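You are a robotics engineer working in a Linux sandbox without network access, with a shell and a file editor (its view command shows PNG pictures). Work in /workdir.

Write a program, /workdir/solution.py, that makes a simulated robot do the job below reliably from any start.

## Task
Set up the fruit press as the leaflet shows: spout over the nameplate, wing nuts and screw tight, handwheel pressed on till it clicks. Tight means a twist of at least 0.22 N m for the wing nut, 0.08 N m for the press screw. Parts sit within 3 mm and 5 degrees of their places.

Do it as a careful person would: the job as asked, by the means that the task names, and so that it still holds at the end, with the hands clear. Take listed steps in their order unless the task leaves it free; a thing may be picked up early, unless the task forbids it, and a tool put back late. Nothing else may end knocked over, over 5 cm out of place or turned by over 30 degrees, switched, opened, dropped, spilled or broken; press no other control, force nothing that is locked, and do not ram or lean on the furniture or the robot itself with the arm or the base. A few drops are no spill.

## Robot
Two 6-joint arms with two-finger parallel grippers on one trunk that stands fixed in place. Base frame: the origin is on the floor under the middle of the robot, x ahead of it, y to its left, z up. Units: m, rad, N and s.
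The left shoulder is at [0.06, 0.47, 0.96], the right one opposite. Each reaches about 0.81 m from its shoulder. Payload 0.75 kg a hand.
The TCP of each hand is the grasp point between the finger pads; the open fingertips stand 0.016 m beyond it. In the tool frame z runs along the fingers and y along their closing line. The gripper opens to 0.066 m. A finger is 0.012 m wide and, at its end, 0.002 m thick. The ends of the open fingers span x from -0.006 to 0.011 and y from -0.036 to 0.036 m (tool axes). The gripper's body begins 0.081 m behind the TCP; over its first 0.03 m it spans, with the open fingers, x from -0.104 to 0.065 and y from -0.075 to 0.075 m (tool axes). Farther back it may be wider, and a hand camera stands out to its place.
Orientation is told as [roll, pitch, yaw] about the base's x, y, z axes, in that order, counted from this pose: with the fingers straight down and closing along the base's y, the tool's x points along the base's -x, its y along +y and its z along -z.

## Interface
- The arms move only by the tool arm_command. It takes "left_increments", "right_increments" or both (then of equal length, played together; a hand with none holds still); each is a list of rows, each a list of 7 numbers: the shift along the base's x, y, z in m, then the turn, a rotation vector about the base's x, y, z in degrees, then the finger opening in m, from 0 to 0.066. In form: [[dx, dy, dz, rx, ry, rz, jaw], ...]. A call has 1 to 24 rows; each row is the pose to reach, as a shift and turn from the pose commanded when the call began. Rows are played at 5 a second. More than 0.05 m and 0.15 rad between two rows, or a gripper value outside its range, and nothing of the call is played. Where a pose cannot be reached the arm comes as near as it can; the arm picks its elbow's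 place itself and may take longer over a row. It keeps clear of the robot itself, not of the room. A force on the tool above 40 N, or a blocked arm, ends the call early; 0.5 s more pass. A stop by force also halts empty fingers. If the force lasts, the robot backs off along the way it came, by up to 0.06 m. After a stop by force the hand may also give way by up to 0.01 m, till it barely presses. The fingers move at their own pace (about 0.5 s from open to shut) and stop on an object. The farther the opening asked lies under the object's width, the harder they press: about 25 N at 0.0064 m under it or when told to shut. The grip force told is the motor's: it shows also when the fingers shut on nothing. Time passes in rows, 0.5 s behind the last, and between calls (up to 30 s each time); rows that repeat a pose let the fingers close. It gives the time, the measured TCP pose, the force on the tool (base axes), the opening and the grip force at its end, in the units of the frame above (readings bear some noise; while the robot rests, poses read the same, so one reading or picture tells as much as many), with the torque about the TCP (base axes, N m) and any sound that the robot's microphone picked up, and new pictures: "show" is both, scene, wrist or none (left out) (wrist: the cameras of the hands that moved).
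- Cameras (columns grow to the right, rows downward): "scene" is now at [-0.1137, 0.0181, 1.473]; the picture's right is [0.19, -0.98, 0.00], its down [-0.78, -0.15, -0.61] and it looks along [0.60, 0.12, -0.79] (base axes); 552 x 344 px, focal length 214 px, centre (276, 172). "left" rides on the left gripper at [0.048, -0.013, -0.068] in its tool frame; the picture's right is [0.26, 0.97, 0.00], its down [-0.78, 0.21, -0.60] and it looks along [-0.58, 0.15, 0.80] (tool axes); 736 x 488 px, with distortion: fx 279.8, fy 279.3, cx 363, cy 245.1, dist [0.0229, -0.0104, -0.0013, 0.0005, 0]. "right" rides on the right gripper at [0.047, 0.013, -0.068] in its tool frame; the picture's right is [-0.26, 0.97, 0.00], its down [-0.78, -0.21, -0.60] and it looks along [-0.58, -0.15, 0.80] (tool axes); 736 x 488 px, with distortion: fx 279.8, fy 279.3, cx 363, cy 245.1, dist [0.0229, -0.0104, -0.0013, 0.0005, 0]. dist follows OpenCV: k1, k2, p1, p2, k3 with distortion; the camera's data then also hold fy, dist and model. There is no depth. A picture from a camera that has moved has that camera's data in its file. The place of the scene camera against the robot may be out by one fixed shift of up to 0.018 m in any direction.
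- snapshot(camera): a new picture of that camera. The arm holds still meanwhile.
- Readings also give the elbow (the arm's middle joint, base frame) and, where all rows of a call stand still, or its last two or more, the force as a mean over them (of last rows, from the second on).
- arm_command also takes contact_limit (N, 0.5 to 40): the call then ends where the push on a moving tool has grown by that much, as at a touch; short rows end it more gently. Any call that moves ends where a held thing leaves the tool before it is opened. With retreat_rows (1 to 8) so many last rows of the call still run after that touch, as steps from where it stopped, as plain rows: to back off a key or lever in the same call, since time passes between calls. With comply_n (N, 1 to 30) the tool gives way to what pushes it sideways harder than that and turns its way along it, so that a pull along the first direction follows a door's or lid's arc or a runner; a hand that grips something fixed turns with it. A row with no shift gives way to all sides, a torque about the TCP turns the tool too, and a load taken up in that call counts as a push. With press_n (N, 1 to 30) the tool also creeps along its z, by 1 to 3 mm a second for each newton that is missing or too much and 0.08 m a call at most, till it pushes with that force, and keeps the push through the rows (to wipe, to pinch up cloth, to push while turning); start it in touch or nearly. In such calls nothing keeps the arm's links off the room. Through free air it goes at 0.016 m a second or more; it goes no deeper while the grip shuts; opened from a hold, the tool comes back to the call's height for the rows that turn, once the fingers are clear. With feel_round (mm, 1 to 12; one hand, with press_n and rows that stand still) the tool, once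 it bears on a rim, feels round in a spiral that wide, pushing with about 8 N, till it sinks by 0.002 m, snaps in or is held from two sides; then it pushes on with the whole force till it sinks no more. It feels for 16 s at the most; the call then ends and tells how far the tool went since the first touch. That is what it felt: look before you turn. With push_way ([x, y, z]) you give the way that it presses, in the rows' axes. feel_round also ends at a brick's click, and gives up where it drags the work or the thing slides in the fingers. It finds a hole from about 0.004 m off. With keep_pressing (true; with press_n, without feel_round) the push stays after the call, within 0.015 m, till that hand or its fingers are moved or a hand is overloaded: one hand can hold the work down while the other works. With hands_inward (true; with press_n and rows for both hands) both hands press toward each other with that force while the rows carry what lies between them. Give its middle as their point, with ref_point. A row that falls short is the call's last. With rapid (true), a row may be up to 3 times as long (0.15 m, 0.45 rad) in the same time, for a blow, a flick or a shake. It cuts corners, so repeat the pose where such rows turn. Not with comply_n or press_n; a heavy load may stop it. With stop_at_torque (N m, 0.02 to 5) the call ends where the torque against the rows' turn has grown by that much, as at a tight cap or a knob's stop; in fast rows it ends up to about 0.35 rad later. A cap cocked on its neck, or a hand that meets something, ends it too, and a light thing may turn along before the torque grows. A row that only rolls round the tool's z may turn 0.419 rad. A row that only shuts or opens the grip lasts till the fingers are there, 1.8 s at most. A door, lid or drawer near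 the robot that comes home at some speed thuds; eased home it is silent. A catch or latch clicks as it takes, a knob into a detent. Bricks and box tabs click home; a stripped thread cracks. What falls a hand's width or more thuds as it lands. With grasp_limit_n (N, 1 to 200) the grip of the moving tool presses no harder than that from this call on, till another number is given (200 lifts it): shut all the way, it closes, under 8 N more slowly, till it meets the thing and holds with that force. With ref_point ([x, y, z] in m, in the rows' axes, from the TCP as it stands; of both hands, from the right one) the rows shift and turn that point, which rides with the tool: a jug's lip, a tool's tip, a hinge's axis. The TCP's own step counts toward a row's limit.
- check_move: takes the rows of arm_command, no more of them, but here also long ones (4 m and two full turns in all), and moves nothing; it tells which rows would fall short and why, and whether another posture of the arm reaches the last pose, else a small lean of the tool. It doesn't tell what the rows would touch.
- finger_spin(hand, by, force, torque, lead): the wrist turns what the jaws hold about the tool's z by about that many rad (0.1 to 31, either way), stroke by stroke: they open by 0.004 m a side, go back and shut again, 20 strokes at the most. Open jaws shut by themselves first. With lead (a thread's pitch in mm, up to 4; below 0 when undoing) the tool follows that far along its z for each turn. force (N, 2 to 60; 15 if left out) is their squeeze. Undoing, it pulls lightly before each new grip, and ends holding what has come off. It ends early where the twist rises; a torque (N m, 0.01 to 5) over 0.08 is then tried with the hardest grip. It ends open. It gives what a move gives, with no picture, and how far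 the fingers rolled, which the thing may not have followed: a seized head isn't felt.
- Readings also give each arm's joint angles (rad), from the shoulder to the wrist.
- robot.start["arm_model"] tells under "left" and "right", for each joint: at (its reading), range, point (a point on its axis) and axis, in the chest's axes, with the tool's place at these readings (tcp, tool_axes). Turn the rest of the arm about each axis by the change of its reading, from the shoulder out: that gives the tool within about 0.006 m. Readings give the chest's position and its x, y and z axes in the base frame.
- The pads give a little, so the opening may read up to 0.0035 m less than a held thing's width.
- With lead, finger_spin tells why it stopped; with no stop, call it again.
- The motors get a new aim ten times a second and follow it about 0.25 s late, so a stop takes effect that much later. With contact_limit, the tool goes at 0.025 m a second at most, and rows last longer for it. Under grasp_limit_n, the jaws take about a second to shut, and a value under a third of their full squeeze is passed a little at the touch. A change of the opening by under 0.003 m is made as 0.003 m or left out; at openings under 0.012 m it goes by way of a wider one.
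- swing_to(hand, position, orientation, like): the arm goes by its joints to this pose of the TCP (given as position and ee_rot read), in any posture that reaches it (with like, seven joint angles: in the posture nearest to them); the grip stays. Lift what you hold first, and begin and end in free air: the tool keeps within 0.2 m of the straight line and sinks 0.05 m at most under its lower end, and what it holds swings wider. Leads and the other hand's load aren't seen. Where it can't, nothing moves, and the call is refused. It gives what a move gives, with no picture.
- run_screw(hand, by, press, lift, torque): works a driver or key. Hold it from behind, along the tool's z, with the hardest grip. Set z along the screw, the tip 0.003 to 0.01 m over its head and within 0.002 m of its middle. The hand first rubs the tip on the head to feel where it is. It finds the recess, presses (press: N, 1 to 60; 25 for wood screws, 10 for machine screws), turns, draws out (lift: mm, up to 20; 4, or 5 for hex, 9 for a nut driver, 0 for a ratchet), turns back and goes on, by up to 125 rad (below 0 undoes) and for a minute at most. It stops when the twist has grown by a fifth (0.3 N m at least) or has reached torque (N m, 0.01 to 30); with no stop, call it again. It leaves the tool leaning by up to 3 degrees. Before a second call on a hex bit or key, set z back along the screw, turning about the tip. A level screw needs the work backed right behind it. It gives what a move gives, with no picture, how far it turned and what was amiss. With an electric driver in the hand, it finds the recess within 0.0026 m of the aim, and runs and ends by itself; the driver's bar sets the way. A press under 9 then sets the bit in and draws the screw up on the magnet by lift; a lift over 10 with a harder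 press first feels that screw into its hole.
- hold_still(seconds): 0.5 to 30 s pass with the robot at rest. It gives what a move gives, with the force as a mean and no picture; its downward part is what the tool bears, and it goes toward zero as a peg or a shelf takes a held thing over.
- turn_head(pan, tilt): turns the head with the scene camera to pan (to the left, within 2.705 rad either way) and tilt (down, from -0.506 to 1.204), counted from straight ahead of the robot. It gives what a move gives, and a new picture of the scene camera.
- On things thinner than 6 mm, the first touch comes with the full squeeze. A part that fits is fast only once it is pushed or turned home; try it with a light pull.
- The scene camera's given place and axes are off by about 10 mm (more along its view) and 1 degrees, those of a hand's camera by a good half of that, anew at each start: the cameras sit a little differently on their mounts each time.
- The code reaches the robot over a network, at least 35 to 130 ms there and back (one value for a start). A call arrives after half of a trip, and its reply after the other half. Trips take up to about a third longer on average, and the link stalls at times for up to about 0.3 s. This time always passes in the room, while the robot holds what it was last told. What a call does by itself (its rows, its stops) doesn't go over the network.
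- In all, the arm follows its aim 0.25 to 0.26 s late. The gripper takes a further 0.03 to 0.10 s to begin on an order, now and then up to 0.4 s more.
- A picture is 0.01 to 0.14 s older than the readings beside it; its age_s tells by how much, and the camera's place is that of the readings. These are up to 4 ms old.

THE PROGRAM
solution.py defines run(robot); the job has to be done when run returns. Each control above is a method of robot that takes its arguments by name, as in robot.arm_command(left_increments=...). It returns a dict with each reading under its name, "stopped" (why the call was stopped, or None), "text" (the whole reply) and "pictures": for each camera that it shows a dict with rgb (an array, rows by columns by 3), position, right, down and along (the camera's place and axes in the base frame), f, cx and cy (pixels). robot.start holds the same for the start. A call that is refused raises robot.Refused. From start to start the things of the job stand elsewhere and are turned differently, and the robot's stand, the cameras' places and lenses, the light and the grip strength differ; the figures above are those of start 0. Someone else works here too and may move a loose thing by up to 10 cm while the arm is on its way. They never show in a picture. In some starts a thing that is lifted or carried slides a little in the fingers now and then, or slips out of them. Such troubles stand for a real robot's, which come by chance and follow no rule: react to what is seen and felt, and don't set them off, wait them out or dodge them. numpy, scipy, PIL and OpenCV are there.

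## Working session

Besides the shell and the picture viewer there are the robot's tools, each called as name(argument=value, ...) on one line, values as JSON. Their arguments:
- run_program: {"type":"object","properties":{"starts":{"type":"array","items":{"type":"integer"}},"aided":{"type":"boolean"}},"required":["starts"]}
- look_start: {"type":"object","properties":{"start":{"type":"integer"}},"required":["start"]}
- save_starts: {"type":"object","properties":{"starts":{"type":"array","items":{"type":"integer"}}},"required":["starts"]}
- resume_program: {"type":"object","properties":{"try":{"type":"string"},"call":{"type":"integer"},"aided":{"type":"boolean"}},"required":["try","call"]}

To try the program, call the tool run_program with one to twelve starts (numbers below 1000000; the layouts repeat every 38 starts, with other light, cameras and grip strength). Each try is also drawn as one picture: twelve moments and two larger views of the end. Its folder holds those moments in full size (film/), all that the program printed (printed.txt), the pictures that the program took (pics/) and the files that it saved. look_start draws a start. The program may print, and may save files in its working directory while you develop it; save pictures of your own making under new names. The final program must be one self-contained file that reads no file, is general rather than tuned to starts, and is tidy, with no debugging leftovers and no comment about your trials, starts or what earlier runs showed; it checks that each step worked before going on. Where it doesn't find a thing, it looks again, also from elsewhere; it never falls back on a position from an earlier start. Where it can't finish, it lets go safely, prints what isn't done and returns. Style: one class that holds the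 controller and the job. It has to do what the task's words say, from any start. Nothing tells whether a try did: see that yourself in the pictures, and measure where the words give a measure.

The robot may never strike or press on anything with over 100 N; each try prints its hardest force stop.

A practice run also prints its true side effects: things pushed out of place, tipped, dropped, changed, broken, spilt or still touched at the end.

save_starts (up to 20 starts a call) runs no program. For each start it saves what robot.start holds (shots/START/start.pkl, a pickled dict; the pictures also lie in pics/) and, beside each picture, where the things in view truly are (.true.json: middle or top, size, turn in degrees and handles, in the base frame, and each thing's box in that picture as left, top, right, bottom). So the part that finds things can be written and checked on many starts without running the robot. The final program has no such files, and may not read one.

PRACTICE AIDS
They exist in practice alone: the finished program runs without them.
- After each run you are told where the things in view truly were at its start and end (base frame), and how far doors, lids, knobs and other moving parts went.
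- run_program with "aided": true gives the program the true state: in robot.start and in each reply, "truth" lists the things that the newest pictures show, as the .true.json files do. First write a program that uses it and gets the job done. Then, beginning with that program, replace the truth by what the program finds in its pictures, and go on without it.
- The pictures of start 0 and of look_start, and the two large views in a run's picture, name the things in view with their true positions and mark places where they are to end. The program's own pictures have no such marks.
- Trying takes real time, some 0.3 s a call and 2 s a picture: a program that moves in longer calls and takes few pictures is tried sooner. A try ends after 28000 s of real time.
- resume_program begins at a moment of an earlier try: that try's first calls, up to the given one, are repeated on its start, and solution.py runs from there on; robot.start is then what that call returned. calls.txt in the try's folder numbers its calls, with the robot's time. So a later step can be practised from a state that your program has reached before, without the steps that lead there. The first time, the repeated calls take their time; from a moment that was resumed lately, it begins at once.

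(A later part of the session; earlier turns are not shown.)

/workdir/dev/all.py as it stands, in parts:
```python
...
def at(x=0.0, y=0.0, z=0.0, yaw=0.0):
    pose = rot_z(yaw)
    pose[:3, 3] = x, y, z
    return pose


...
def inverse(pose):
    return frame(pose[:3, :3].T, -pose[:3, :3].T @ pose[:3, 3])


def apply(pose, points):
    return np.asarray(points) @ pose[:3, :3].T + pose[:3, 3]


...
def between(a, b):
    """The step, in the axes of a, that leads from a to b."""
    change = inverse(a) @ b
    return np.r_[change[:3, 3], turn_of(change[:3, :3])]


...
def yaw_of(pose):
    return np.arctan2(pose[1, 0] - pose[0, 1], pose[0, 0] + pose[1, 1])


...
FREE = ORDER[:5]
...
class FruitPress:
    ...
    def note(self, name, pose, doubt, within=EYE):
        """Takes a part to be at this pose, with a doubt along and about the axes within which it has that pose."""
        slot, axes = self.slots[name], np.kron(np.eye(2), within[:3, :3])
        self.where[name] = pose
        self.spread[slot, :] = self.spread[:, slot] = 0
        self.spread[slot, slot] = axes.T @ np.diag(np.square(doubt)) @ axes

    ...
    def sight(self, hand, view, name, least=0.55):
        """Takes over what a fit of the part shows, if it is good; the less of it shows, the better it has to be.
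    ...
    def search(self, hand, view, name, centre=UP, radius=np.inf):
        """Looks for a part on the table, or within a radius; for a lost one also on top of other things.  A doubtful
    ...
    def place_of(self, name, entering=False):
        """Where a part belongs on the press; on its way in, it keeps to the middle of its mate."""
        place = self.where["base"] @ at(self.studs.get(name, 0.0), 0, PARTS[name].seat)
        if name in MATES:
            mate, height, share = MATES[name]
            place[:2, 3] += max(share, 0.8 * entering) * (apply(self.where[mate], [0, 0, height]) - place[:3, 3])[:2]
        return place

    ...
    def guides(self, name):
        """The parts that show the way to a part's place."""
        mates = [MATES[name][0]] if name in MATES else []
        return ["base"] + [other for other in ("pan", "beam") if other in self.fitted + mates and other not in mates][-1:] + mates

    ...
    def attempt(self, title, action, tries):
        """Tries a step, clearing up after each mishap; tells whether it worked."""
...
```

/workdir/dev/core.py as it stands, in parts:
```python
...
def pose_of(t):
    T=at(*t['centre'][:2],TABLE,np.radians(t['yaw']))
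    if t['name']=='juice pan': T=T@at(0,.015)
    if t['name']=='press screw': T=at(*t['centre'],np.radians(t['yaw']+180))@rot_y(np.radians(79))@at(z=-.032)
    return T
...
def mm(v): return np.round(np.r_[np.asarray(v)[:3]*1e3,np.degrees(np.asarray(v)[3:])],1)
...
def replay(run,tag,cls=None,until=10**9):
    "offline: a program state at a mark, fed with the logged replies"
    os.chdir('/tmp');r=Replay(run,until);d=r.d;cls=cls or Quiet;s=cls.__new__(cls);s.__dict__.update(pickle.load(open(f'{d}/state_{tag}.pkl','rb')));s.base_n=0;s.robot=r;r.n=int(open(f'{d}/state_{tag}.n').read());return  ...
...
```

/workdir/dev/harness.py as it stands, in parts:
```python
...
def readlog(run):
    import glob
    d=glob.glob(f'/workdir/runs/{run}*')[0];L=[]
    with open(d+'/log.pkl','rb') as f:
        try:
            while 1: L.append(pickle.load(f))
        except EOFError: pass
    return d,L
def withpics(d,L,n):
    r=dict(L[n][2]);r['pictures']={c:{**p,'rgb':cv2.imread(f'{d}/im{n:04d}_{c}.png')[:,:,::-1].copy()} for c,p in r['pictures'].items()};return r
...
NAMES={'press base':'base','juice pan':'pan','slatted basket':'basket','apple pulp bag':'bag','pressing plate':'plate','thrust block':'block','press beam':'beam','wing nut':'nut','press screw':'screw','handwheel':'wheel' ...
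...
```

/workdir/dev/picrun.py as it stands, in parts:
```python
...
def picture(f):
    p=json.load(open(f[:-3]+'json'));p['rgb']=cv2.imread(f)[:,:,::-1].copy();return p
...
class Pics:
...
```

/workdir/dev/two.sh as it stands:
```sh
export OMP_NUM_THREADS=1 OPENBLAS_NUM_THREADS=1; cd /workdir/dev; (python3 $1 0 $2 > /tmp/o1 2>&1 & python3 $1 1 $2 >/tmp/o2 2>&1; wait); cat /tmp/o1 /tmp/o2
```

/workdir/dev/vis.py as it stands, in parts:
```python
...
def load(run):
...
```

```bash
cd /workdir; grep -h -E "SPOUT|MARK (pan|basket|bag|plate)p|SEATED" runs/053*/dev.txt | cut -c1-150; cat dev/acc.py
```

```text
4 SPOUT -48.00000000000001
98 SPOUT 4.0
211 SEATED pan [ 0.   0.7 -0.6  0.   0.1 -0.8] 0.07587599021135182
211 MARK panp 377.7 [([0.0, 0.9, -1.0], 0.782, 0)]
245 SEATED basket [  0.2   2.2   1.4  -0.1   0.1 -44.8] 0.07949933242818288
245 MARK basketp 427.5 [([0.3, 2.0, -179.0], 0.809, 0)]
286 SEATED bag [ -0.8   0.6   0.3   1.    1.  -60.2] 1.2724494563053295
286 MARK bagp 479.2 [([0.0, 0.0, -69.0], 0.804, 0)]
338 SEATED plate [ 0.9  0.2 -0.2  0.1 -0.3 60.1] 0.39503971784553704
338 MARK platep 547.9 [([2.0, -0.3, 145.0], 0.839, 0)]
188 SEATED pan [ 0.2  0.5 -0.6  0.  -0.   0.5] 0.1776002990032123
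190 SEATED pan [ 0.2  0.5  0.   0.1 -0.   0.7] 0.18411701035422487
190 MARK panp 325.8 [([0.7, 1.0, 1.0], 0.782, 0)]
230 SEATED basket [  -0.    -0.1    0.5    0.4    0.8 -150.3] 0.753044168034242
230 MARK basketp 378.7 [([0.0, 0.0, 151.0], 0.809, 0)]
268 SEATED bag [  -0.5   -0.9   -0.    -0.2   -1.4 -179.9] 0.8112056686535772
268 MARK bagp 426.7 [([0.0, 0.0, -50.0], 0.804, 0)]
303 SEATED plate [-0.7  0.6 -0.6 -0.1 -0.4 44.2] 0.5372938941676606
303 MARK platep 473.5 [([0.0, 0.0, -67.0], 0.839, 0)]
4 SPOUT 22.0
4 SPOUT 32.0
194 SEATED pan [ 0.2  0.4 -0.4  0.2 -0.1 -0.1] 0.2702624981716392
194 MARK panp 320.6 [([0.0, 0.4, 0.0], 0.782, 0)]
230 SEATED basket [ -0.1  -0.5   1.3   0.1  -0.3 -30.1] 0.33026533345720877
230 MARK basketp 366.8 [([-0.7, -1.2, -40.0], 0.809, 0)]
266 SEATED bag [  0.1   0.1  -1.2   1.4   1.5 -60.2] 1.9756107745496823
266 MARK bagp 408.7 [([0.3, -1.0, -54.0], 0.804, 0)]
319 SEATED plate [   0.9    0.4   -0.    -0.1    0.1 -120.3] 0.13288845230635413
319 MARK platep 472.1 [([0.3, -1.0, 165.0], 0.839, 0)]
4 SPOUT 90.0
191 SEATED pan [ 0.1  0.4 -0.1  0.2  0.3  0.3] 0.6374562214923634
191 MARK panp 342.3 [([-0.3, -0.0, 1.0], 0.782, 0)]
223 SEATED basket [ 0.6 -0.2  0.7 -0.4 -0.  29.7] 0.1358171901928782
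223 MARK basketp 387.6 [([1.0, 0.0, 20.0], 0.809, 0)]
264 SEATED bag [ -1.    1.4   0.8   0.5   0.5 -59.9] 0.8809340144768388
264 MARK bagp 438.7 [([0.0, 1.0, -157.0], 0.804, 0)]
301 SEATED plate [   0.1   -0.5   -0.7   -0.3   -0.3 -149.9] 0.30403192227557796
301 MARK platep 487.5 [([1.0, -1.0, 35.0], 0.839, 0)]
4 SPOUT -59.99999999999999
91 SPOUT 4.0
196 SEATED pan [-0.5  0.  -0.5  0.1  0.  -0.1] 0.08706713634530129
196 MARK panp 336.7 [([-0.7, 0.9, 0.0], 0.782, 0)]
229 SEATED basket [ -0.3  -0.3   1.3  -0.1  -0.  -45. ] 0.22676272335824949
229 MARK basketp 384.5 [([0.0, 0.0, -178.0], 0.809, 0)]
267 SEATED bag [  0.9   2.5   0.4   2.    0.8 -59.9] 1.979116672584916
269 SEATED bag [  0.9   2.8   1.3   1.9   0.8 -60.6] 1.881679180011683
276 SEATED bag [  1.    2.6   1.4   1.7   0.7 -61.4] 1.6877307101100403
278 SEATED bag [  0.9   2.5   1.5   1.5   0.6 -62.4] 1.530361593432055
320 SEATED bag [ -1.    1.7  -0.    1.7   0.5 -60.5] 1.6437787825854284
320 MARK bagp 492.9 [([-3.4, 3.7, -32.0], 0.804, 0)]
371 SEATED plate [-0.4 -1.6 -0.7  0.5 -0.  60.1] 0.3357954519141668
371 MARK platep 560.0 [([-1.0, 0.2, 133.0], 0.839, 0)]
183 SEATED pan [ 0.2  1.1  0.2  0.1 -0.   1. ] 0.30458611976487815
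185 SEATED pan [ 0.   1.1  0.3  0.  -0.1  1. ] 0.30285867268225286
185 MARK panp 322.4 [([0.4, 2.0, 1.0], 0.782, 0)]
218 SEATED basket [   0.2    0.1    0.7   -0.1    0.6 -150.1] 0.49073379737608397
218 MARK basketp 368.6 [([0.0, 0.0, 154.0], 0.809, 0)]
266 SEATED bag [  -1.8   -0.7    0.2   -0.3   -1.9 -180. ] 1.1180403244996657
266 MARK bagp 426.1 [([-2.0, -0.1, -61.0], 0.804, 0)]
302 SEATED plate [-0.2 -0.3 -0.5  0.  -0.2 44.9] 0.4130110435049708
302 MARK platep 473.8 [([0.0, 0.0, -60.0], 0.839, 0)]
162 SEATED pan [ 0.   0.  -0.4  0.  -0.1  0.1] 0.21111029965144568
164 SEATED pan [-0.  -0.1 -0.1 -0.  -0.1  0.1] 0.21708081994295503
164 MARK panp 295.0 [([-0.5, 0.4, 0.0], 0.782, 0)]
202 SEATED basket [ -0.2   0.8   0.8   0.2  -0.2 150.3] 0.07889458663515084
202 MARK basketp 344.4 [([-0.6, 1.3, -45.0], 0.809, 0)]
247 SEATED bag [ -0.4  -3.1   1.   -0.9   2.6 120. ] 2.3372566141777478
249 SEATED bag [ -0.4  -3.2   1.8  -0.9   2.3 120.2] 2.122323807372363
256 SEATED bag [ -0.4  -3.    1.8  -0.8   2.2 120.1] 1.9870550487753122
258 SEATED bag [ -0.4  -2.9   1.9  -0.8   2.  119.8] 1.8247231967173756
297 SEATED bag [  0.8  -4.6   2.8  -1.9   3.2 120. ] 3.1076759720034506
304 SEATED bag [  0.8  -4.4   2.7  -1.7   3.  120.7] 2.8690657403118704
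306 SEATED bag [  0.6  -4.1   2.4  -1.6   2.7 119.3] 2.6173379761072337
323 SEATED bag [ 0.1 -0.7 -1.3 -0.7  1.5 90.2] 1.4426974116062867
323 MARK bagp 489.9 [([0.0, 0.0, 100.0], 0.804, 0)]
372 SEATED plate [  -0.1   -0.6   -0.3   -0.1    0.3 -120.1] 0.17686626278378959
372 MARK platep 551.2 [([-0.3, -1.0, 18.0], 0.839, 0)]
179 SEATED pan [ 1.   0.8 -0.5 -0.1 -0.2 -0.3] 0.3320625767613455
181 SEATED pan [ 1.   0.6 -0.2 -0.  -0.2 -0.2] 0.2983424496413603
181 MARK panp 324.9 [([0.9, 0.2, 0.0], 0.782, 0)]
222 SEATED basket [ -0.2  -0.6   0.6   1.1  -0.2 149.7] 0.6798553891279969
222 MARK basketp 376.1 [([0.7, -1.2, -32.0], 0.809, 0)]
263 SEATED bag [  0.2  -0.7  -1.9  -1.3   1.7 120. ] 1.7862026942626643
263 MARK bagp 425.4 [([0.7, -1.2, 66.0], 0.804, 0)]
304 SEATED plate [ 0.3  0.5 -0.8  0.2 -0.5 14.8] 0.6653784644621636
304 MARK platep 475.4 [([1.0, -0.3, 111.0], 0.839, 0)]
"true offsets of the free parts when placed and at the end (mm, against the studs' middle), with the estimates"
from core import *
import re
for d in sorted(glob.glob(f'/workdir/runs/{sys.argv[1]}_start*'),key=lambda d:int(d.split('start')[1])):
    run=d.split('/')[-1];d,L=readlog(run);txt=open(d+'/dev.txt').read();out=[]
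    def rel(n0,n1,name):
        v=[]
        for n in range(n1,n0,-1):
            T={t['name']:t for t in L[n][2].get('truth') or []};k=[k for k in T if NAMES.get(k)==name]
            if k and 'press base' in T and T[k[0]]['centre'][2]>.775:
                v.append(mm(between(pose_of(T['press base'])@at(0,.0005),pose_of(T[k[0]])))[:2])
                if len(v)>2: break
        return np.mean(v,0) if v else np.array([np.nan]*2)
    for name in FREE:
        m=re.search(r'(\d+) MARK '+name+'p',txt)
        if not m: continue
        n=int(m.group(1));a=rel(n-4,n,name);b=rel(n,len(L)-1,name);st=pickle.load(open(f'{d}/state_{name}p.pkl','rb'));e=mm(between(st['where']['base'],st['where'][name]))[:2]
        out.append(f"{name} {np.hypot(*a):.1f}>{np.hypot(*b):.1f} e{np.hypot(*(e-a)):.1f}")
    print(run[9:],' | '.join(out))
```

```bash
cd /workdir/dev; cat > t58.py <<'E'
from core import *
run,a,b=sys.argv[1],int(sys.argv[2]),int(sys.argv[3]);hand=sys.argv[4] if len(sys.argv)>4 else 'right'
d,L=readlog(run)
for n in range(a,b):
    name,kw,r=L[n];T={NAMES.get(t['name']):t for t in r.get('truth') or []}
    tr={k:(np.round((np.array(T[k]['centre'])-[*T['base']['centre'][:2],.8])*1e3).astype(int).tolist(),T[k]['tilt']) for k in('bag','basket') if k in T and 'base' in T}
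    if name=='snapshot': print(n,'snap',tr)
    else: print(n,np.round(np.array(r[hand+'_position'])*1e3,1),np.degrees(r[hand+'_ee_rot']).round(1),r[hand+'_force'],r[hand+'_gripper_width'],np.round(np.array(kw.get(hand+'_increments',[[0]*7])[-1][:3])*1e3,1),tr)
E
python3 t58.py 053_start387 228 250;python3 t58.py 053_start387 285 298; python3 t58.py 053_start366 255 268;  python3 t58.py 053_start366 280 321
```

```text
228 [392.8 -53.3 892.7] [ 0.8  2.1 48.6] [0.0, 0.1, -0.6] 0.0168 [-0.2 -0.1 -1.2] {'bag': ([1, 1, 61], 1), 'basket': ([1, 1, 9], 0)}
229 [391.9 -53.3 882. ] [ 1.2  2.2 49.1] [0.7, -0.8, -0.2] 0.0168 [ -0.1  -0.2 -10.6] {'bag': ([-1, 1, 50], 0), 'basket': ([1, 1, 9], 0)}
230 [393.4 -54.4 870.8] [ 1.1  2.2 48.6] [0.4, -0.6, -1.8] 0.0168 [  0.8  -0.5 -10.4] {'bag': ([1, 0, 40], 0), 'basket': ([1, 1, 9], 0)}
231 [393.2 -54.3 860.8] [ 1.1  2.3 48.5] [0.7, -0.1, -0.6] 0.0168 [ -1.3   1.1 -10.7] {'bag': ([1, 1, 29], 0), 'basket': ([1, 1, 9], 0)}
232 [393.  -53.8 851.1] [ 0.8  1.9 48.5] [0.1, 0.7, -0.9] 0.0168 [ -0.2   0.3 -10. ] {'bag': ([0, 1, 19], 1), 'basket': ([1, 1, 9], 0)}
233 [392.  -52.8 846.7] [ 0.8  1.9 48.5] [-0.9, 0.4, -0.3] 0.0168 [-0.7  0.4 -4.3] {'bag': ([0, 2, 15], 1), 'basket': ([1, 1, 9], 0)}
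234 [391.7 -52.8 846.2] [ 1.2  2.  48.5] [-0.4, -0.2, -0.3] 0.0168 [ 1.4 -1.1  0. ] {'bag': ([-1, 2, 14], 0), 'basket': ([1, 1, 9], 0)}
235 [391.6 -53.6 841.4] [ 1.1  2.2 48.6] [0.2, 1.5, -1.0] 0.0168 [ 0.5 -1.  -5.5] {'bag': ([-1, 2, 10], 0), 'basket': ([1, 1, 9], 0)}
236 [392.1 -53.9 836.1] [ 0.9  1.9 48.3] [0.2, 1.4, 6.5] 0.0168 [ 0.2 -0.1 -4.9] {'bag': ([0, 1, 4], 1), 'basket': ([1, 1, 9], 0)}
237 [392.9 -53.3 835.8] [ 0.9  1.7 48.5] [0.8, -1.7, 9.5] 0.0168 [ 0.3  0.3 -2.6] {'bag': ([0, 2, 4], 0), 'basket': ([1, 1, 9], 0)}
238 snap {'bag': ([0, 2, 4], 0), 'basket': ([1, 1, 9], 0)}
239 [392.4 -53.  835.9] [ 0.5  1.7 48.6] [4.1, 3.8, -1.4] 0.0168 [ 0.1  2.9 16.1] {'bag': ([0, 2, 4], 1), 'basket': ([1, 1, 9], 0)}
240 [390.2 -54.6 836.1] [ 0.6  2.3 48.4] [0.3, 1.9, -2.6] 0.0168 [ 0.1 -2.3  0.3] {'bag': ([-2, 0, 4], 1), 'basket': ([1, 1, 9], 0)}
241 [391.3 -53.8 836. ] [ 0.7  1.9 48.4] [3.7, 3.2, -1.8] 0.0168 [1.9 1.5 0. ] {'bag': ([-1, 1, 4], 0), 'basket': ([1, 1, 9], 0)}
242 [391.3 -53.8 836.1] [ 0.7  1.9 48.4] [3.1, 4.7, -2.0] 0.0168 [ 0.3 -0.3 -0. ] {'bag': ([-1, 1, 5], 0), 'basket': ([1, 1, 9], 0)}
243 [392.  -54.1 836.2] [ 0.7  1.8 48.4] [0.4, 2.2, -3.0] 0.0168 [ 0.3 -0.2  0. ] {'bag': ([-1, 1, 5], 0), 'basket': ([1, 1, 9], 0)}
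244 [393.4 -54.2 836.2] [ 0.9  1.6 48.4] [4.8, 5.3, -2.0] 0.03 [0. 0. 0.] {'bag': ([-1, 1, 4], 0), 'basket': ([1, 1, 9], 0)}
245 [393.2 -53.9 858.7] [ 0.9  1.8 48.5] [-0.2, -0.2, -2.5] 0.03 [ 0.7  1.  28.1] {'bag': ([-1, 1, 4], 0), 'basket': ([1, 1, 9], 0)}
246 [394.7 -54.6 894.8] [ 1.   1.7 48.3] [0.8, 0.7, -1.9] 0.03 [ 0.4 -2.3 36. ] {'bag': ([-1, 1, 4], 0), 'basket': ([1, 1, 9], 0)}
247 snap {'bag': ([-1, 1, 4], 0), 'basket': ([1, 1, 9], 0)}
248 [342.6 -65.4 890.6] [ -1.6 -26.7  10.8] [0.0, 0.3, 1.4] 0.066 [-55.4 -11.2 -26.4] {'bag': ([-1, 1, 4], 0), 'basket': ([1, 1, 9], 0)}
249 snap {'bag': ([-1, 1, 4], 0), 'basket': ([1, 1, 9], 0)}
285 [391.  -55.1 863.4] [ 2.8  4.8 48.9] [1.9, 2.2, -1.4] 0.0168 [ 0.6  0.7 -7.2] {'bag': ([-1, 1, 30], 1), 'basket': ([0, 0, 9], 0)}
286 [391.5 -55.2 854.2] [ 2.7  5.2 48.9] [-3.2, -2.1, -1.1] 0.0168 [  1.8  -1.9 -13.7] {'bag': ([-1, 1, 20], 1), 'basket': ([0, 0, 9], 0)}
287 [391.8 -55.1 848.4] [ 2.8  4.8 48.8] [1.7, 1.9, -0.5] 0.0168 [ 0.3  0.3 -2.6] {'bag': ([-1, 1, 15], 1), 'basket': ([0, 0, 9], 0)}
288 [392.4 -55.3 846.4] [ 2.7  4.6 48.9] [0.1, 0.5, 0.3] 0.0168 [-0.3 -0.5 -7.3] {'bag': ([0, 1, 13], 1), 'basket': ([0, 0, 9], 0)}
289 [392.  -56.3 841.6] [ 2.6  5.  49. ] [-0.9, -2.9, -1.1] 0.0168 [-1.3  1.4 -2.7] {'bag': ([-1, 0, 8], 1), 'basket': ([0, 0, 9], 0)}
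290 [392.3 -55.5 838.3] [ 2.6  4.9 49. ] [0.4, -0.1, 4.5] 0.0168 [-0.5 -0.4 -5.6] {'bag': ([0, 0, 5], 1), 'basket': ([0, 0, 9], 0)}
291 [392.3 -55.5 838.3] [ 2.5  4.9 49. ] [0.0, 0.3, 8.4] 0.0168 [-0.  -0.  -0.9] {'bag': ([0, 1, 4], 1), 'basket': ([0, 0, 9], 0)}
292 snap {'bag': ([0, 1, 4], 1), 'basket': ([0, 0, 9], 0)}
293 [392.  -56.  838.3] [ 2.8  4.8 49. ] [4.7, 6.1, -1.2] 0.0168 [ 2.2  0.6 16.2] {'bag': ([0, 0, 5], 1), 'basket': ([0, 0, 9], 0)}
294 [392.4 -55.7 838.3] [ 2.8  4.6 49. ] [1.6, 2.5, -0.9] 0.03 [0. 0. 0.] {'bag': ([-1, -1, 4], 0), 'basket': ([0, 0, 9], 0)}
295 [390.8 -56.  862.9] [ 3.1  4.9 49.1] [1.2, 0.2, -2.0] 0.03 [ 1.   1.4 27.8] {'bag': ([-1, -1, 4], 0), 'basket': ([0, 0, 9], 0)}
296 [393.1 -54.8 897.4] [ 2.8  4.6 48.7] [0.8, 1.4, -2.0] 0.03 [ 0.  -1.3 35.2] {'bag': ([-1, -1, 4], 0), 'basket': ([0, 0, 9], 0)}
297 snap {'bag': ([-1, -1, 4], 0), 'basket': ([0, 0, 9], 0)}
255 [382.4 -61.1 859.2] [ 3.6  0.3 42.2] [0.0, 0.8, -0.2] 0.0172 [ -2.    2.1 -11.3] {'bag': ([1, -1, 25], 1), 'basket': ([0, 0, 9], 0)}
256 [381.9 -59.1 849.4] [ 4.   0.4 42.1] [0.2, 0.4, 0.2] 0.0172 [-0.1  0.4 -9.2] {'bag': ([0, 1, 15], 1), 'basket': ([0, 0, 9], 0)}
257 [381.6 -59.2 847.6] [ 4.   0.6 42.1] [-2.0, -1.5, -1.0] 0.0172 [ 0.9 -0.7 -0.9] {'bag': ([0, 0, 13], 1), 'basket': ([0, 0, 9], 0)}
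258 [382.4 -60.7 842. ] [ 3.6  0.4 42.2] [0.9, 1.4, -0.6] 0.0172 [-0.2 -0.5 -7.2] {'bag': ([1, -1, 8], 1), 'basket': ([0, 0, 9], 0)}
259 [382.4 -60.6 838.3] [ 3.4  0.5 41.6] [0.0, -1.2, 5.5] 0.0172 [-0.7  0.6 -5.3] {'bag': ([1, -1, 4], 0), 'basket': ([0, 0, 9], 0)}
260 [382.8 -60.6 838.3] [ 3.7  0.5 41.6] [-2.6, -2.7, 6.7] 0.0172 [ 1.4 -0.8 -1.5] {'bag': ([1, -1, 4], 0), 'basket': ([0, 0, 9], 0)}
261 snap {'bag': ([1, -1, 4], 0), 'basket': ([0, 0, 9], 0)}
262 [382.6 -60.4 838.2] [ 3.6  0.5 41.7] [-0.9, -1.1, 5.0] 0.0172 [-2.1  1.6  0. ] {'bag': ([1, -1, 4], 0), 'basket': ([0, 0, 9], 0)}
263 [382.2 -60.2 838.3] [ 3.7  0.5 41.9] [1.9, 1.5, -2.1] 0.0172 [ 1.8  2.8 15.6] {'bag': ([0, -1, 4], 0), 'basket': ([0, 0, 9], 0)}
264 [380.6 -57.4 838.3] [ 3.8  0.1 41.9] [4.1, 4.1, -1.1] 0.03 [0. 0. 0.] {'bag': ([-1, 1, 4], 0), 'basket': ([0, 0, 9], 0)}
265 [380.2 -58.5 860.5] [ 3.7  0.5 42.1] [-0.9, 0.2, -3.2] 0.03 [ 1.7  1.3 28.2] {'bag': ([-1, 1, 4], 0), 'basket': ([0, 0, 9], 0)}
266 [381.6 -56.9 896.7] [ 3.7  0.5 42. ] [0.2, 0.3, -2.3] 0.03 [-1.  -0.7 36.2] {'bag': ([-1, 1, 4], 0), 'basket': ([0, 0, 9], 0)}
267 snap {'bag': ([-1, 1, 4], 0), 'basket': ([0, 0, 9], 0)}
280 snap {'bag': ([-1, 1, 4], 0), 'basket': ([0, 0, 9], 0)}
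281 [380.6 -58.5 869.4] [ 3.   4.4 11. ] [0.8, 0.6, 3.0] 0.042 [ -1.4  -1.2 -32.1] {'bag': ([-1, 1, 4], 0), 'basket': ([0, 0, 9], 0)}
282 snap {'bag': ([-1, 1, 4], 0), 'basket': ([0, 0, 9], 0)}
283 [381.7 -59.2 861.6] [ 2.4  4.  10.5] [1.0, 0.9, 0.5] 0.042 [ 0.2  0.6 -8.2] {'bag': ([-1, 1, 4], 0), 'basket': ([0, 0, 9], 0)}
284 [382.7 -58.5 847.5] [2.5 4.2 9.9] [-0.1, 0.8, 1.6] 0.042 [  0.9  -0.6 -14.6] {'bag': ([-1, 1, 4], 0), 'basket': ([0, 0, 9], 0)}
285 [382.3 -58.5 840.8] [2.9 3.9 9.8] [1.1, 1.0, 1.7] 0.042 [-1.8  0.9 -6.6] {'bag': ([-1, 1, 4], 0), 'basket': ([0, 0, 9], 0)}
286 [381.9 -60.  838.9] [2.5 3.9 9.9] [1.4, 0.6, 0.8] 0.042 [-0.4 -1.2 -1.2] {'bag': ([-1, 1, 4], 0), 'basket': ([0, 0, 9], 0)}
287 [381.2 -60.  838.7] [ 2.6  4.  10.4] [-0.3, -1.6, 3.7] 0.0172 [0. 0. 0.] {'bag': ([-1, 0, 4], 0), 'basket': ([0, 0, 9], 0)}
288 [378.6 -62.6 856. ] [ 1.9  4.9 10.4] [-0.4, -0.6, -4.6] 0.0172 [ 2.   2.6 40.4] {'bag': ([-4, -4, 21], 1), 'basket': ([-2, -2, 9], 0)}
289 [378.7 -60.7 915.7] [ 2.3  4.5 10.6] [0.0, -0.1, -5.0] 0.0172 [-0.9 -0.7 58.3] {'bag': ([-4, -1, 81], 0), 'basket': ([-2, -2, 9], 0)}
290 snap {'bag': ([-4, -1, 81], 0), 'basket': ([-2, -2, 9], 0)}
291 [382.8 -58.8 937.2] [ 4.6  2.8 42.9] [-4.3, -5.4, -3.1] 0.0172 [2.7 0.6 6.6] {'bag': ([0, 1, 102], 1), 'basket': ([-2, -2, 9], 0)}
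292 snap {'bag': ([0, 1, 102], 1), 'basket': ([-2, -2, 9], 0)}
293 [380.3 -61.5 923.4] [ 4.6  3.  43.1] [5.6, 7.2, -1.4] 0.0172 [-3.8 -3.1 -1.8] {'bag': ([-2, -2, 88], 1), 'basket': ([-2, -2, 9], 0)}
294 [380.1 -61.8 920.2] [ 4.6  2.6 43. ] [4.8, 6.9, -2.3] 0.0172 [-0.1  0.1 -2.3] {'bag': ([-2, -2, 86], 1), 'basket': ([-2, -2, 9], 0)}
295 snap {'bag': ([-2, -2, 86], 1), 'basket': ([-2, -2, 9], 0)}
296 [380.  -60.7 916. ] [ 4.7  2.4 43. ] [-0.6, 0.3, 0.5] 0.0172 [ -0.6  -0.3 -21.2] {'bag': ([-2, -1, 81], 1), 'basket': ([-2, -2, 9], 0)}
297 [379.7 -60.8 913.8] [ 4.7  2.4 43. ] [0.8, 2.1, -1.0] 0.0172 [-0.2 -0.1 -1.9] {'bag': ([-2, -1, 79], 1), 'basket': ([-2, -2, 9], 0)}
298 [379.7 -61.  912.5] [ 4.7  2.5 42.9] [1.5, 1.4, -0.8] 0.0172 [ 0.2 -0.2 -0.7] {'bag': ([-3, -2, 78], 1), 'basket': ([-2, -2, 9], 0)}
299 [379.6 -61.1 912.2] [ 4.7  2.5 42.9] [1.0, 1.1, -1.1] 0.0172 [ 0.2 -0.2 -0.9] {'bag': ([-3, -2, 77], 1), 'basket': ([-2, -2, 9], 0)}
300 [379.4 -61.1 912. ] [ 4.6  2.6 42.7] [0.2, 0.7, -0.3] 0.0172 [ 1.7 -1.3  0. ] {'bag': ([-3, -2, 77], 1), 'basket': ([-2, -2, 9], 0)}
301 [380.2 -62.1 911.6] [ 4.6  2.6 42.6] [-0.2, -0.3, -0.4] 0.0172 [ 0.3 -0.2 -0. ] {'bag': ([-2, -3, 77], 1), 'basket': ([-2, -2, 9], 0)}
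302 [379.4 -62.  907.1] [ 4.3  2.5 42.6] [-0.3, 0.8, -1.3] 0.0172 [-1.6  1.2 -5. ] {'bag': ([-3, -3, 72], 1), 'basket': ([-2, -2, 9], 0)}
303 [379.3 -61.4 903.9] [ 4.3  2.6 42.6] [-1.1, -1.1, -1.3] 0.0172 [ 2.1  0.5 -3. ] {'bag': ([-3, -2, 69], 1), 'basket': ([-2, -2, 9], 0)}
304 [381.3 -61.7 900.6] [ 4.4  2.3 42.6] [0.4, 1.1, -0.6] 0.0172 [-0.6 -1.2 -5.5] {'bag': ([-1, -2, 66], 1), 'basket': ([-2, -2, 9], 0)}
305 [379.9 -62.5 893.7] [ 4.5  3.2 42.9] [-0.9, -1.2, -1.2] 0.0172 [-1.9  1.1 -3.1] {'bag': ([-3, -4, 59], 1), 'basket': ([-2, -2, 9], 0)}
306 [381.6 -60.6 885.9] [ 4.5  2.6 42.7] [1.7, 0.4, -0.4] 0.0172 [  0.7  -0.  -11.7] {'bag': ([-1, -2, 51], 1), 'basket': ([-2, -2, 9], 0)}
307 [381.4 -61.2 876.6] [ 4.5  2.6 42.6] [1.8, 0.3, -0.6] 0.0172 [-0.5 -0.4 -8.7] {'bag': ([-1, -2, 42], 1), 'basket': ([-2, -2, 9], 0)}
308 [379.4 -62.6 866.7] [ 4.4  2.6 42.6] [1.1, 1.4, -1.1] 0.0172 [-0.4 -0.1 -9.6] {'bag': ([-3, -4, 32], 1), 'basket': ([-2, -2, 9], 0)}
309 [380.2 -61.6 856.8] [ 4.4  2.8 42.5] [0.5, 0.8, 0.5] 0.0172 [ 0.5  0.4 -9.9] {'bag': ([-2, -3, 22], 1), 'basket': ([-2, -2, 9], 0)}
310 [380.7 -61.  852.1] [ 4.4  2.7 42.5] [0.8, 0.4, -0.6] 0.0172 [ 0.1  0.  -6.6] {'bag': ([-2, -2, 17], 1), 'basket': ([-2, -2, 9], 0)}
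311 [379.3 -62.4 845.3] [ 4.3  2.7 42. ] [2.1, 3.3, -0.3] 0.0172 [-0.1 -0.2 -1.3] {'bag': ([-3, -4, 11], 1), 'basket': ([-2, -2, 9], 0)}
312 [380.6 -61.3 841.3] [ 4.3  2.4 42.5] [-3.0, -1.8, -1.5] 0.0172 [ 3.9  1.8 -4.8] {'bag': ([-2, -3, 7], 1), 'basket': ([-2, -2, 9], 0)}
313 [381.1 -61.1 839. ] [ 4.3  2.4 42.1] [0.2, 0.8, 6.6] 0.0172 [-2.1 -2.8 -7.3] {'bag': ([-1, -2, 4], 1), 'basket': ([-2, -2, 9], 0)}
314 snap {'bag': ([-1, -2, 4], 1), 'basket': ([-2, -2, 9], 0)}
315 [381.2 -61.5 839.2] [ 4.5  2.2 41.9] [5.1, 4.8, -1.4] 0.0172 [ 0.4  1.8 15.7] {'bag': ([-1, -2, 5], 1), 'basket': ([-2, -2, 9], 0)}
316 [380.3 -62.5 839.2] [ 4.5  2.4 41.9] [4.5, 6.0, -0.7] 0.0172 [-1.9 -0.8  0.3] {'bag': ([-2, -4, 5], 1), 'basket': ([-2, -2, 9], 0)}
317 [379.5 -63.9 838.5] [ 4.3  2.6 41.9] [3.9, 4.9, -0.8] 0.03 [0. 0. 0.] {'bag': ([-3, -4, 4], 0), 'basket': ([-2, -2, 9], 0)}
318 [378.5 -64.6 860.7] [ 4.2  3.1 41.9] [-0.1, 0.9, -1.8] 0.03 [ 0.8  0.4 27. ] {'bag': ([-3, -4, 4], 0), 'basket': ([-2, -2, 9], 0)}
319 [378.  -65.4 896.7] [ 4.2  2.7 42.1] [0.1, 0.6, -1.4] 0.03 [ 0.6 -1.9 36.2] {'bag': ([-3, -4, 4], 0), 'basket': ([-2, -2, 9], 0)}
320 snap {'bag': ([-3, -4, 4], 0), 'basket': ([-2, -2, 9], 0)}
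```

```bash
cd /workdir/dev; cat > t59.py <<'E'
from core import *
import re
rows=[];B=[]
for d in sorted(glob.glob('/workdir/runs/04[0-5]_*')+glob.glob('/workdir/runs/053*')):
    if not os.path.exists(d+'/state_bagp.pkl'): continue
    run=d.split('/')[-1];d,L=readlog(run);txt=open(d+'/dev.txt').read()
    def rel(n0,n1,name):
        v=[]
        for n in range(n1,n0,-1):
            T={t['name']:t for t in L[n][2].get('truth') or []};k=[k for k in T if NAMES.get(k)==name]
            if k and 'press base' in T and T[k[0]]['centre'][2]>.775:
                m=mm(between(pose_of(T['press base'])@at(0,.0005),pose_of(T[k[0]])))[[0,1,5]];v.append(m)
                if len(v)>0: break
        return np.mean(v,0) if v else np.array([np.nan]*3)
    out=[]
    for name in FREE[:3]:
        n=int(re.search(r'(\d+) MARK '+name+'p',txt).group(1));a=rel(n-4,n,name);b=rel(n,len(L)-1,name)
        out.append(f"{name} {np.hypot(*a[:2]):.1f}>{np.hypot(*b[:2]):.1f}"+(f" yaw {a[2]:.0f}>{b[2]:.0f}" if name=='pan' else ''))
    st=pickle.load(open(f'{d}/state_bagp.pkl','rb'));P=inverse(st['where']['base'])@st['where']['bag']
    B.append([apply(P,[0,0,h])[:2]*1e3-a[:2] for h in(0,.02,.03,.04,.05,.06)])
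    if any(float(x)>2.2 for o in out for x in re.findall(r'>(\d+\.\d)',o)) or abs(int(out[0].split('>')[-1].replace('nan','0')))>1: print(run,' | '.join(out),txt.count('TROUBLE put on the bag'))
B=np.array(B);print(len(B));print(np.sqrt(np.nanmean((B**2).sum(2),0)),np.nanmax(np.hypot(B[...,0],B[...,1]),0),np.nanpercentile(np.hypot(B[...,0],B[...,1]),90,axis=0))
E
python3 t59.py 2>&1 | grep -v Warn
```

```text
040_start228 pan 0.9>1.5 yaw 1>1 | basket 1.2>2.7 | bag 1.2>1.3 0
041_start253 pan 1.7>0.9 yaw 0>0 | basket 1.2>1.7 | bag 3.1>2.4 1
042_start259 pan 1.7>1.5 yaw -3>-4 | basket 0.5>0.5 | bag 0.5>1.2 0
053_start366 pan 0.8>0.8 yaw 0>0 | basket 0.5>1.8 | bag 4.7>4.7 1
44
[1.1721 1.0832 1.1089 1.1792 1.2867 1.423 ] [2.965  3.1015 3.2561 3.4287 3.6167 3.8486] [1.5981 1.507  1.6943 1.7577 1.9776 2.1999]
```

```bash
cd /workdir/dev; cat > t60.py <<'E'
"collects the first look at the bag after each letting go"
from core import *
import copy,re
out=[]
class C(Quiet):
    verbose=False
    def seated(s,hand,name,proud):
        if name=='bag':
            st=copy.deepcopy({k:v for k,v in s.__dict__.items() if k!='robot'});n=s.robot.n
            out.append((s.robot.d,n,hand,st))
        return super().seated(hand,name,proud)
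for d in sorted(glob.glob('/workdir/runs/04[0-5]_*')+glob.glob('/workdir/runs/053*'))[int(sys.argv[1])::2]:
    if not os.path.exists(d+'/state_bagp.pkl'): continue
    k=len(out)
    try:
        s=replay(os.path.basename(d),'basketp',C)
        for key,v in dict(calibrated=dict(left=True,right=True),surveys=1,followed=[],mishaps=dict(left=[],right=[]),chance=np.random.default_rng(0)).items():
            if not isinstance(getattr(s,key,None),type(v)): setattr(s,key,v)
        s.attempt('put on the bag',functools.partial(s.put_on,'bag'),6)
    except End: pass
    except Exception as e: print(d,repr(e))
    print(d,len(out)-k,flush=True)
pickle.dump(out,open(f'/workdir/data/bags{sys.argv[1]}.pkl','wb'))
E
time sh two.sh t60.py | grep -v "^put on" | tr '\n' ' '
```

```text
DIVERGED at 243 snapshot arm_command /workdir/runs/040_start228 1 /workdir/runs/041_start250 1 /workdir/runs/041_start252 1 /workdir/runs/041_start254 1 DIVERGED at 315 arm_command snapshot /workdir/runs/041_start256 0 /workdir/runs/042_start257 1 /workdir/runs/042_start259 1 /workdir/runs/042_start261 1 /workdir/runs/042_start263 1 /workdir/runs/042_start265 1 /workdir/runs/042_start286 1 DIVERGED at 241 snapshot arm_command /workdir/runs/043_start304 0 DIVERGED at 247 snapshot arm_command /workdir/runs/043_start312 0 /workdir/runs/045_start1000 1 /workdir/runs/045_start1004 1 /workdir/runs/045_start1008 1 /workdir/runs/045_start341 1 /workdir/runs/045_start343 1 /workdir/runs/053_start1012 1 /workdir/runs/053_start277 1 /workdir/runs/053_start366 3 /workdir/runs/053_start387 5 DIVERGED at 294 snapshot arm_command /workdir/runs/040_start233 1 /workdir/runs/040_start243 1 DIVERGED at 252 snapshot arm_command /workdir/runs/041_start247 1 /workdir/runs/041_start249 1 DIVERGED at 185 arm_command snapshot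 /workdir/runs/041_start253 0 /workdir/runs/041_start255 1 DIVERGED at 252 snapshot arm_command /workdir/runs/041_start277 1 /workdir/runs/042_start258 1 /workdir/runs/042_start260 1 DIVERGED at 246 arm_command snapshot /workdir/runs/042_start262 0 /workdir/runs/042_start264 1 /workdir/runs/042_start283 1 /workdir/runs/042_start289 1 DIVERGED at 259 snapshot arm_command /workdir/runs/043_start320 0 DIVERGED at 254 snapshot arm_command /workdir/runs/043_start336 0 /workdir/runs/045_start1003 1 /workdir/runs/045_start1007 1 /workdir/runs/045_start346 1 /workdir/runs/053_start1022 1 /workdir/runs/053_start344 1 /workdir/runs/053_start376 1 /workdir/runs/053_start425 1 
real	1m47.475s
user	3m13.709s
sys	0m3.426s
```

```bash
cd /workdir/dev; cat > t61.py <<'E'
from picrun import *
import copy
class C(Quiet): verbose=False
res=[]
for d,n,hand,st in pickle.load(open(f'/workdir/data/bags{sys.argv[1]}.pkl','rb')):
    d,L=readlog(os.path.basename(d))
    if L[n+1][0]!='snapshot': continue
    m=n+1;tot=0.
    while L[m][0]=='snapshot': p=withpics(d,L,m)['pictures'][hand];tot=tot+p['rgb'].astype(np.float32);m+=1
    T={NAMES.get(t['name']):t for t in L[n+1][2].get('truth') or []}
    if 'bag' not in T: continue
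    true=np.array(T['bag']['centre'][:2])-T['base']['centre'][:2];row=[]
    for variant in range(3):
        s=C.__new__(C);s.__dict__.update(copy.deepcopy(st));s.robot=Pics(None);s.robot.pic={**p,'rgb':tot*max(1,81/tot.mean()) if m>n+2 else tot}
        before=(s.where['bag'][:2,3]-s.where['base'][:2,3]-true)*1e3
        if variant:
            P=s.where['bag'];s.note('bag',at(*P[:2,3],s.place_of('bag')[2,3] if variant==2 else P[2,3],yaw_of(P)),[.002,.002,.0005 if variant==2 else .002,.005,.005,.06])
        view=s.picture(hand);fit=[s.sight(hand,view,o,.65) for o in s.guides('bag')+['bag']][-1]
        row+=[(apply(s.where['bag'],[0,0,h])[:2]-s.where['base'][:2,3]-true)*1e3 for h in((0,.025) if not variant else (0,))]
    row+=[before,(before+row[2])/2];res.append(row);print(d[-13:],n,(true*1e3).round(),*[r.round(1) for r in row],round(fit.score,2))
pickle.dump(res,open('/tmp/b%s.pkl'%sys.argv[1],'wb'))
E
sh two.sh t61.py; python3 -c "
import pickle,numpy as np
R=np.array(pickle.load(open('/tmp/b0.pkl','rb'))+pickle.load(open('/tmp/b1.pkl','rb')));E=np.hypot(R[...,0],R[...,1]);print(np.sqrt((E**2).mean(0)).round(2),E.max(0).round(1),R.mean(0).round(2))"
```

```text
/041_start250 218 [ 0. -1.] [-0.6 -0. ] [-0.4  0.3] [-0.4  0.2] [-0.4  0.2] [-0.   0.8] [-0.2  0.5] 0.9
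/041_start252 297 [0. 0.] [-0.9 -0. ] [-0.2 -0.2] [-0.  -0.2] [-0.2 -0.3] [-0.  -0.2] [-0.  -0.2] 0.8
/041_start254 284 [0. 0.] [-0.5 -0.2] [-0.  -0.1] [-0.1 -0.2] [-0.1 -0.2] [0.1 0.6] [-0.   0.2] 0.84
/042_start257 287 [-1.  0.] [0.3 1.1] [0.1 1.1] [0.1 1.2] [-0.1  1.4] [1.2 1. ] [0.7 1.1] 0.9
/042_start259 271 [0. 0.] [-0.5 -0.4] [ 0.1 -0.4] [-0.1 -0.5] [-0.3 -0.5] [ 0.1 -0.1] [ 0.  -0.3] 0.81
/042_start261 222 [ 0. -1.] [-0.3  0.1] [0.3 0.1] [0.1 0.1] [0.2 0.1] [0.3 1. ] [0.2 0.6] 0.86
/042_start263 248 [ 0. -1.] [-0.2 -0.2] [0.1 0. ] [ 0. -0.] [-0.1 -0.1] [-0.4  0.5] [-0.2  0.2] 0.85
/042_start265 284 [0. 0.] [-0.5 -0.2] [-0.1 -0.1] [-0.1 -0.1] [-0. -0.] [0.8 0.8] [0.4 0.3] 0.81
/042_start286 260 [-1.  1.] [ 0.  -0.4] [ 0.1 -0.5] [ 0.2 -0.5] [ 0.4 -0.4] [ 0.6 -0.3] [ 0.4 -0.4] 0.88
045_start1000 236 [ 0. -1.] [-0.8 -0.1] [0.1 0. ] [0.1 0. ] [0.1 0. ] [0.5 0.2] [0.3 0.1] 0.75
045_start1004 236 [0. 1.] [-0.5 -0.3] [-0.2 -0.2] [-0.3 -0.2] [-0.3 -0.2] [0.5 0.2] [ 0.1 -0. ] 0.85
045_start1008 303 [-1.  0.] [-0.3  0.2] [0.1 0.3] [0.  0.4] [0.1 0.5] [0.4 0.1] [0.2 0.2] 0.88
/045_start341 361 [ 0. -1.] [-0.9  0.2] [-0.5  0.1] [-0.6  0.1] [-0.6  0.1] [-0.4  0.7] [-0.5  0.4] 0.89
/045_start343 333 [-1.  0.] [0.1 0. ] [0.6 0.1] [0.5 0. ] [0.4 0. ] [1.1 0.4] [0.8 0.2] 0.79
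053_start1012 285 [0. 0.] [-1. -1.] [-0.5 -0.8] [-0.7 -0.9] [-0.6 -0.9] [-0.4 -0.7] [-0.5 -0.8] 0.84
/053_start277 265 [1. 0.] [-0.9 -0.1] [-0.1 -0.1] [-0.3 -0.2] [-0.5 -0.1] [-0.1 -0.1] [-0.2 -0.1] 0.86
/053_start366 266 [-1.  1.] [-1.6 -0.8] [-0.7 -0.8] [-0.6 -0.7] [-0.7 -0.7] [ 1.4 -1.6] [ 0.4 -1.2] 0.75
/053_start366 275 [-1.  1.] [-1.7 -0.8] [-1.  -0.8] [-0.5 -0.8] [ 0.3 -0. ] [-1.8 -0.8] [-1.2 -0.8] 0.81
/053_start366 319 [-3. -4.] [1.6 2.6] [2.3 2.5] [2.2 2.5] [2.3 2.6] [3.1 3.5] [2.6 3. ] 0.76
/053_start387 246 [-1.  1.] [-1.8 -1.5] [-0.8 -1.3] [ 0.2 -0.9] [ 0.  -0.9] [ 0.8 -1. ] [ 0.5 -0.9] 0.73
/053_start387 255 [-1.  1.] [-1.8 -1.5] [-1.  -1.3] [-0.1 -1.2] [ 0.7 -0.4] [-1.9 -1.6] [-1.  -1.4] 0.88
/053_start387 296 [-1. -1.] [-3.  -1.2] [-1.8 -0.7] [0.4 0.3] [0.5 0.3] [1.7 1.1] [1.1 0.7] 0.8
/053_start387 303 [-1. -1.] [-3.  -1.3] [-1.8 -0.8] [-1.5 -1.3] [0.1 0.1] [-3.1 -1.2] [-2.3 -1.3] 0.88
/053_start387 322 [0. 0.] [-0.8 -0.4] [-0.1 -0.4] [-0.3 -0.4] [-0.4 -0.4] [0.8 0.5] [0.2 0.1] 0.85
/040_start243 303 [0. 0.] [-0.7  0.3] [-0.1  0.5] [-0.3  0.4] [-0.3  0.4] [0.2 0.3] [-0.   0.4] 0.84
/041_start249 258 [ 0. -1.] [0.  0.2] [0.4 0.3] [0.4 0.3] [0.4 0.3] [0.5 0.3] [0.5 0.3] 0.87
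/041_start255 352 [ 0. -1.] [-0.8 -0.5] [-0.2 -0.4] [-0.3 -0.4] [-0.3 -0.4] [0.6 0.3] [ 0.1 -0.1] 0.72
/042_start258 285 [0. 0.] [-0.7 -0.9] [ 0.  -0.8] [-0.2 -0.8] [-0.3 -0.9] [0.4 0.1] [ 0.1 -0.4] 0.85
/042_start260 232 [-1.  0.] [-0.5  0.2] [0.2 0.3] [0.1 0.3] [0.1 0.3] [1.2 0.4] [0.7 0.4] 0.78
/042_start264 223 [-1.  1.] [-1.   0.4] [-0.3  0.3] [-0.4  0.2] [-0.6  0.2] [ 1.  -0.3] [ 0.3 -0. ] 0.8
/042_start283 287 [-1.  0.] [0.3 0. ] [0.7 0.2] [0.6 0.1] [ 0.4 -0.1] [0.5 0.1] [0.5 0.1] 0.77
/042_start289 352 [-1.  0.] [ 0.2 -0.6] [ 0.3 -0.6] [ 0.2 -0.6] [ 0.6 -0.5] [2.5 0.5] [ 1.4 -0. ] 0.91
045_start1003 319 [1. 1.] [-1.2 -0.6] [-0.6 -0.4] [-0.7 -0.5] [-0.7 -0.5] [-0.4 -1. ] [-0.6 -0.7] 0.76
045_start1007 259 [1. 0.] [-1.6  0.6] [-1.   0.7] [-1.   0.6] [-1.   0.6] [-0.7  0.3] [-0.9  0.5] 0.77
/045_start346 307 [-1.  0.] [ 0.1 -0.3] [ 0.3 -0.1] [ 0.3 -0.2] [ 0.3 -0.1] [ 0.7 -0.6] [ 0.5 -0.4] 0.82
053_start1022 267 [0. 0.] [-1.1  0.8] [-0.7  0.7] [-0.7  0.7] [-0.7  0.7] [-0.1  1.1] [-0.4  0.9] 0.82
/053_start344 263 [-1.  0.] [-0.2 -0.7] [ 0.2 -0.5] [ 0.1 -0.5] [ 0.3 -0.5] [ 0.3 -0.3] [ 0.2 -0.4] 0.9
/053_start376 265 [0. 2.] [-0.6 -0.1] [-0.1 -0.1] [-0.2 -0.2] [-0.2 -0.1] [-2.3 -1.2] [-1.3 -0.7] 0.85
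/053_start425 262 [-1. -1.] [0.2 0.5] [0.9 0.9] [0.7 0.7] [0.5 0.7] [1.2 0.9] [0.9 0.8] 0.81
[1.34 1.   0.89 0.84 1.5  1.1 ] [3.3 3.4 3.3 3.4 4.6 4. ] [[-0.7  -0.18]
 [-0.14 -0.07]
 [-0.09 -0.07]
 [-0.02 -0.  ]
 [ 0.28  0.12]
 [ 0.09  0.02]]
```

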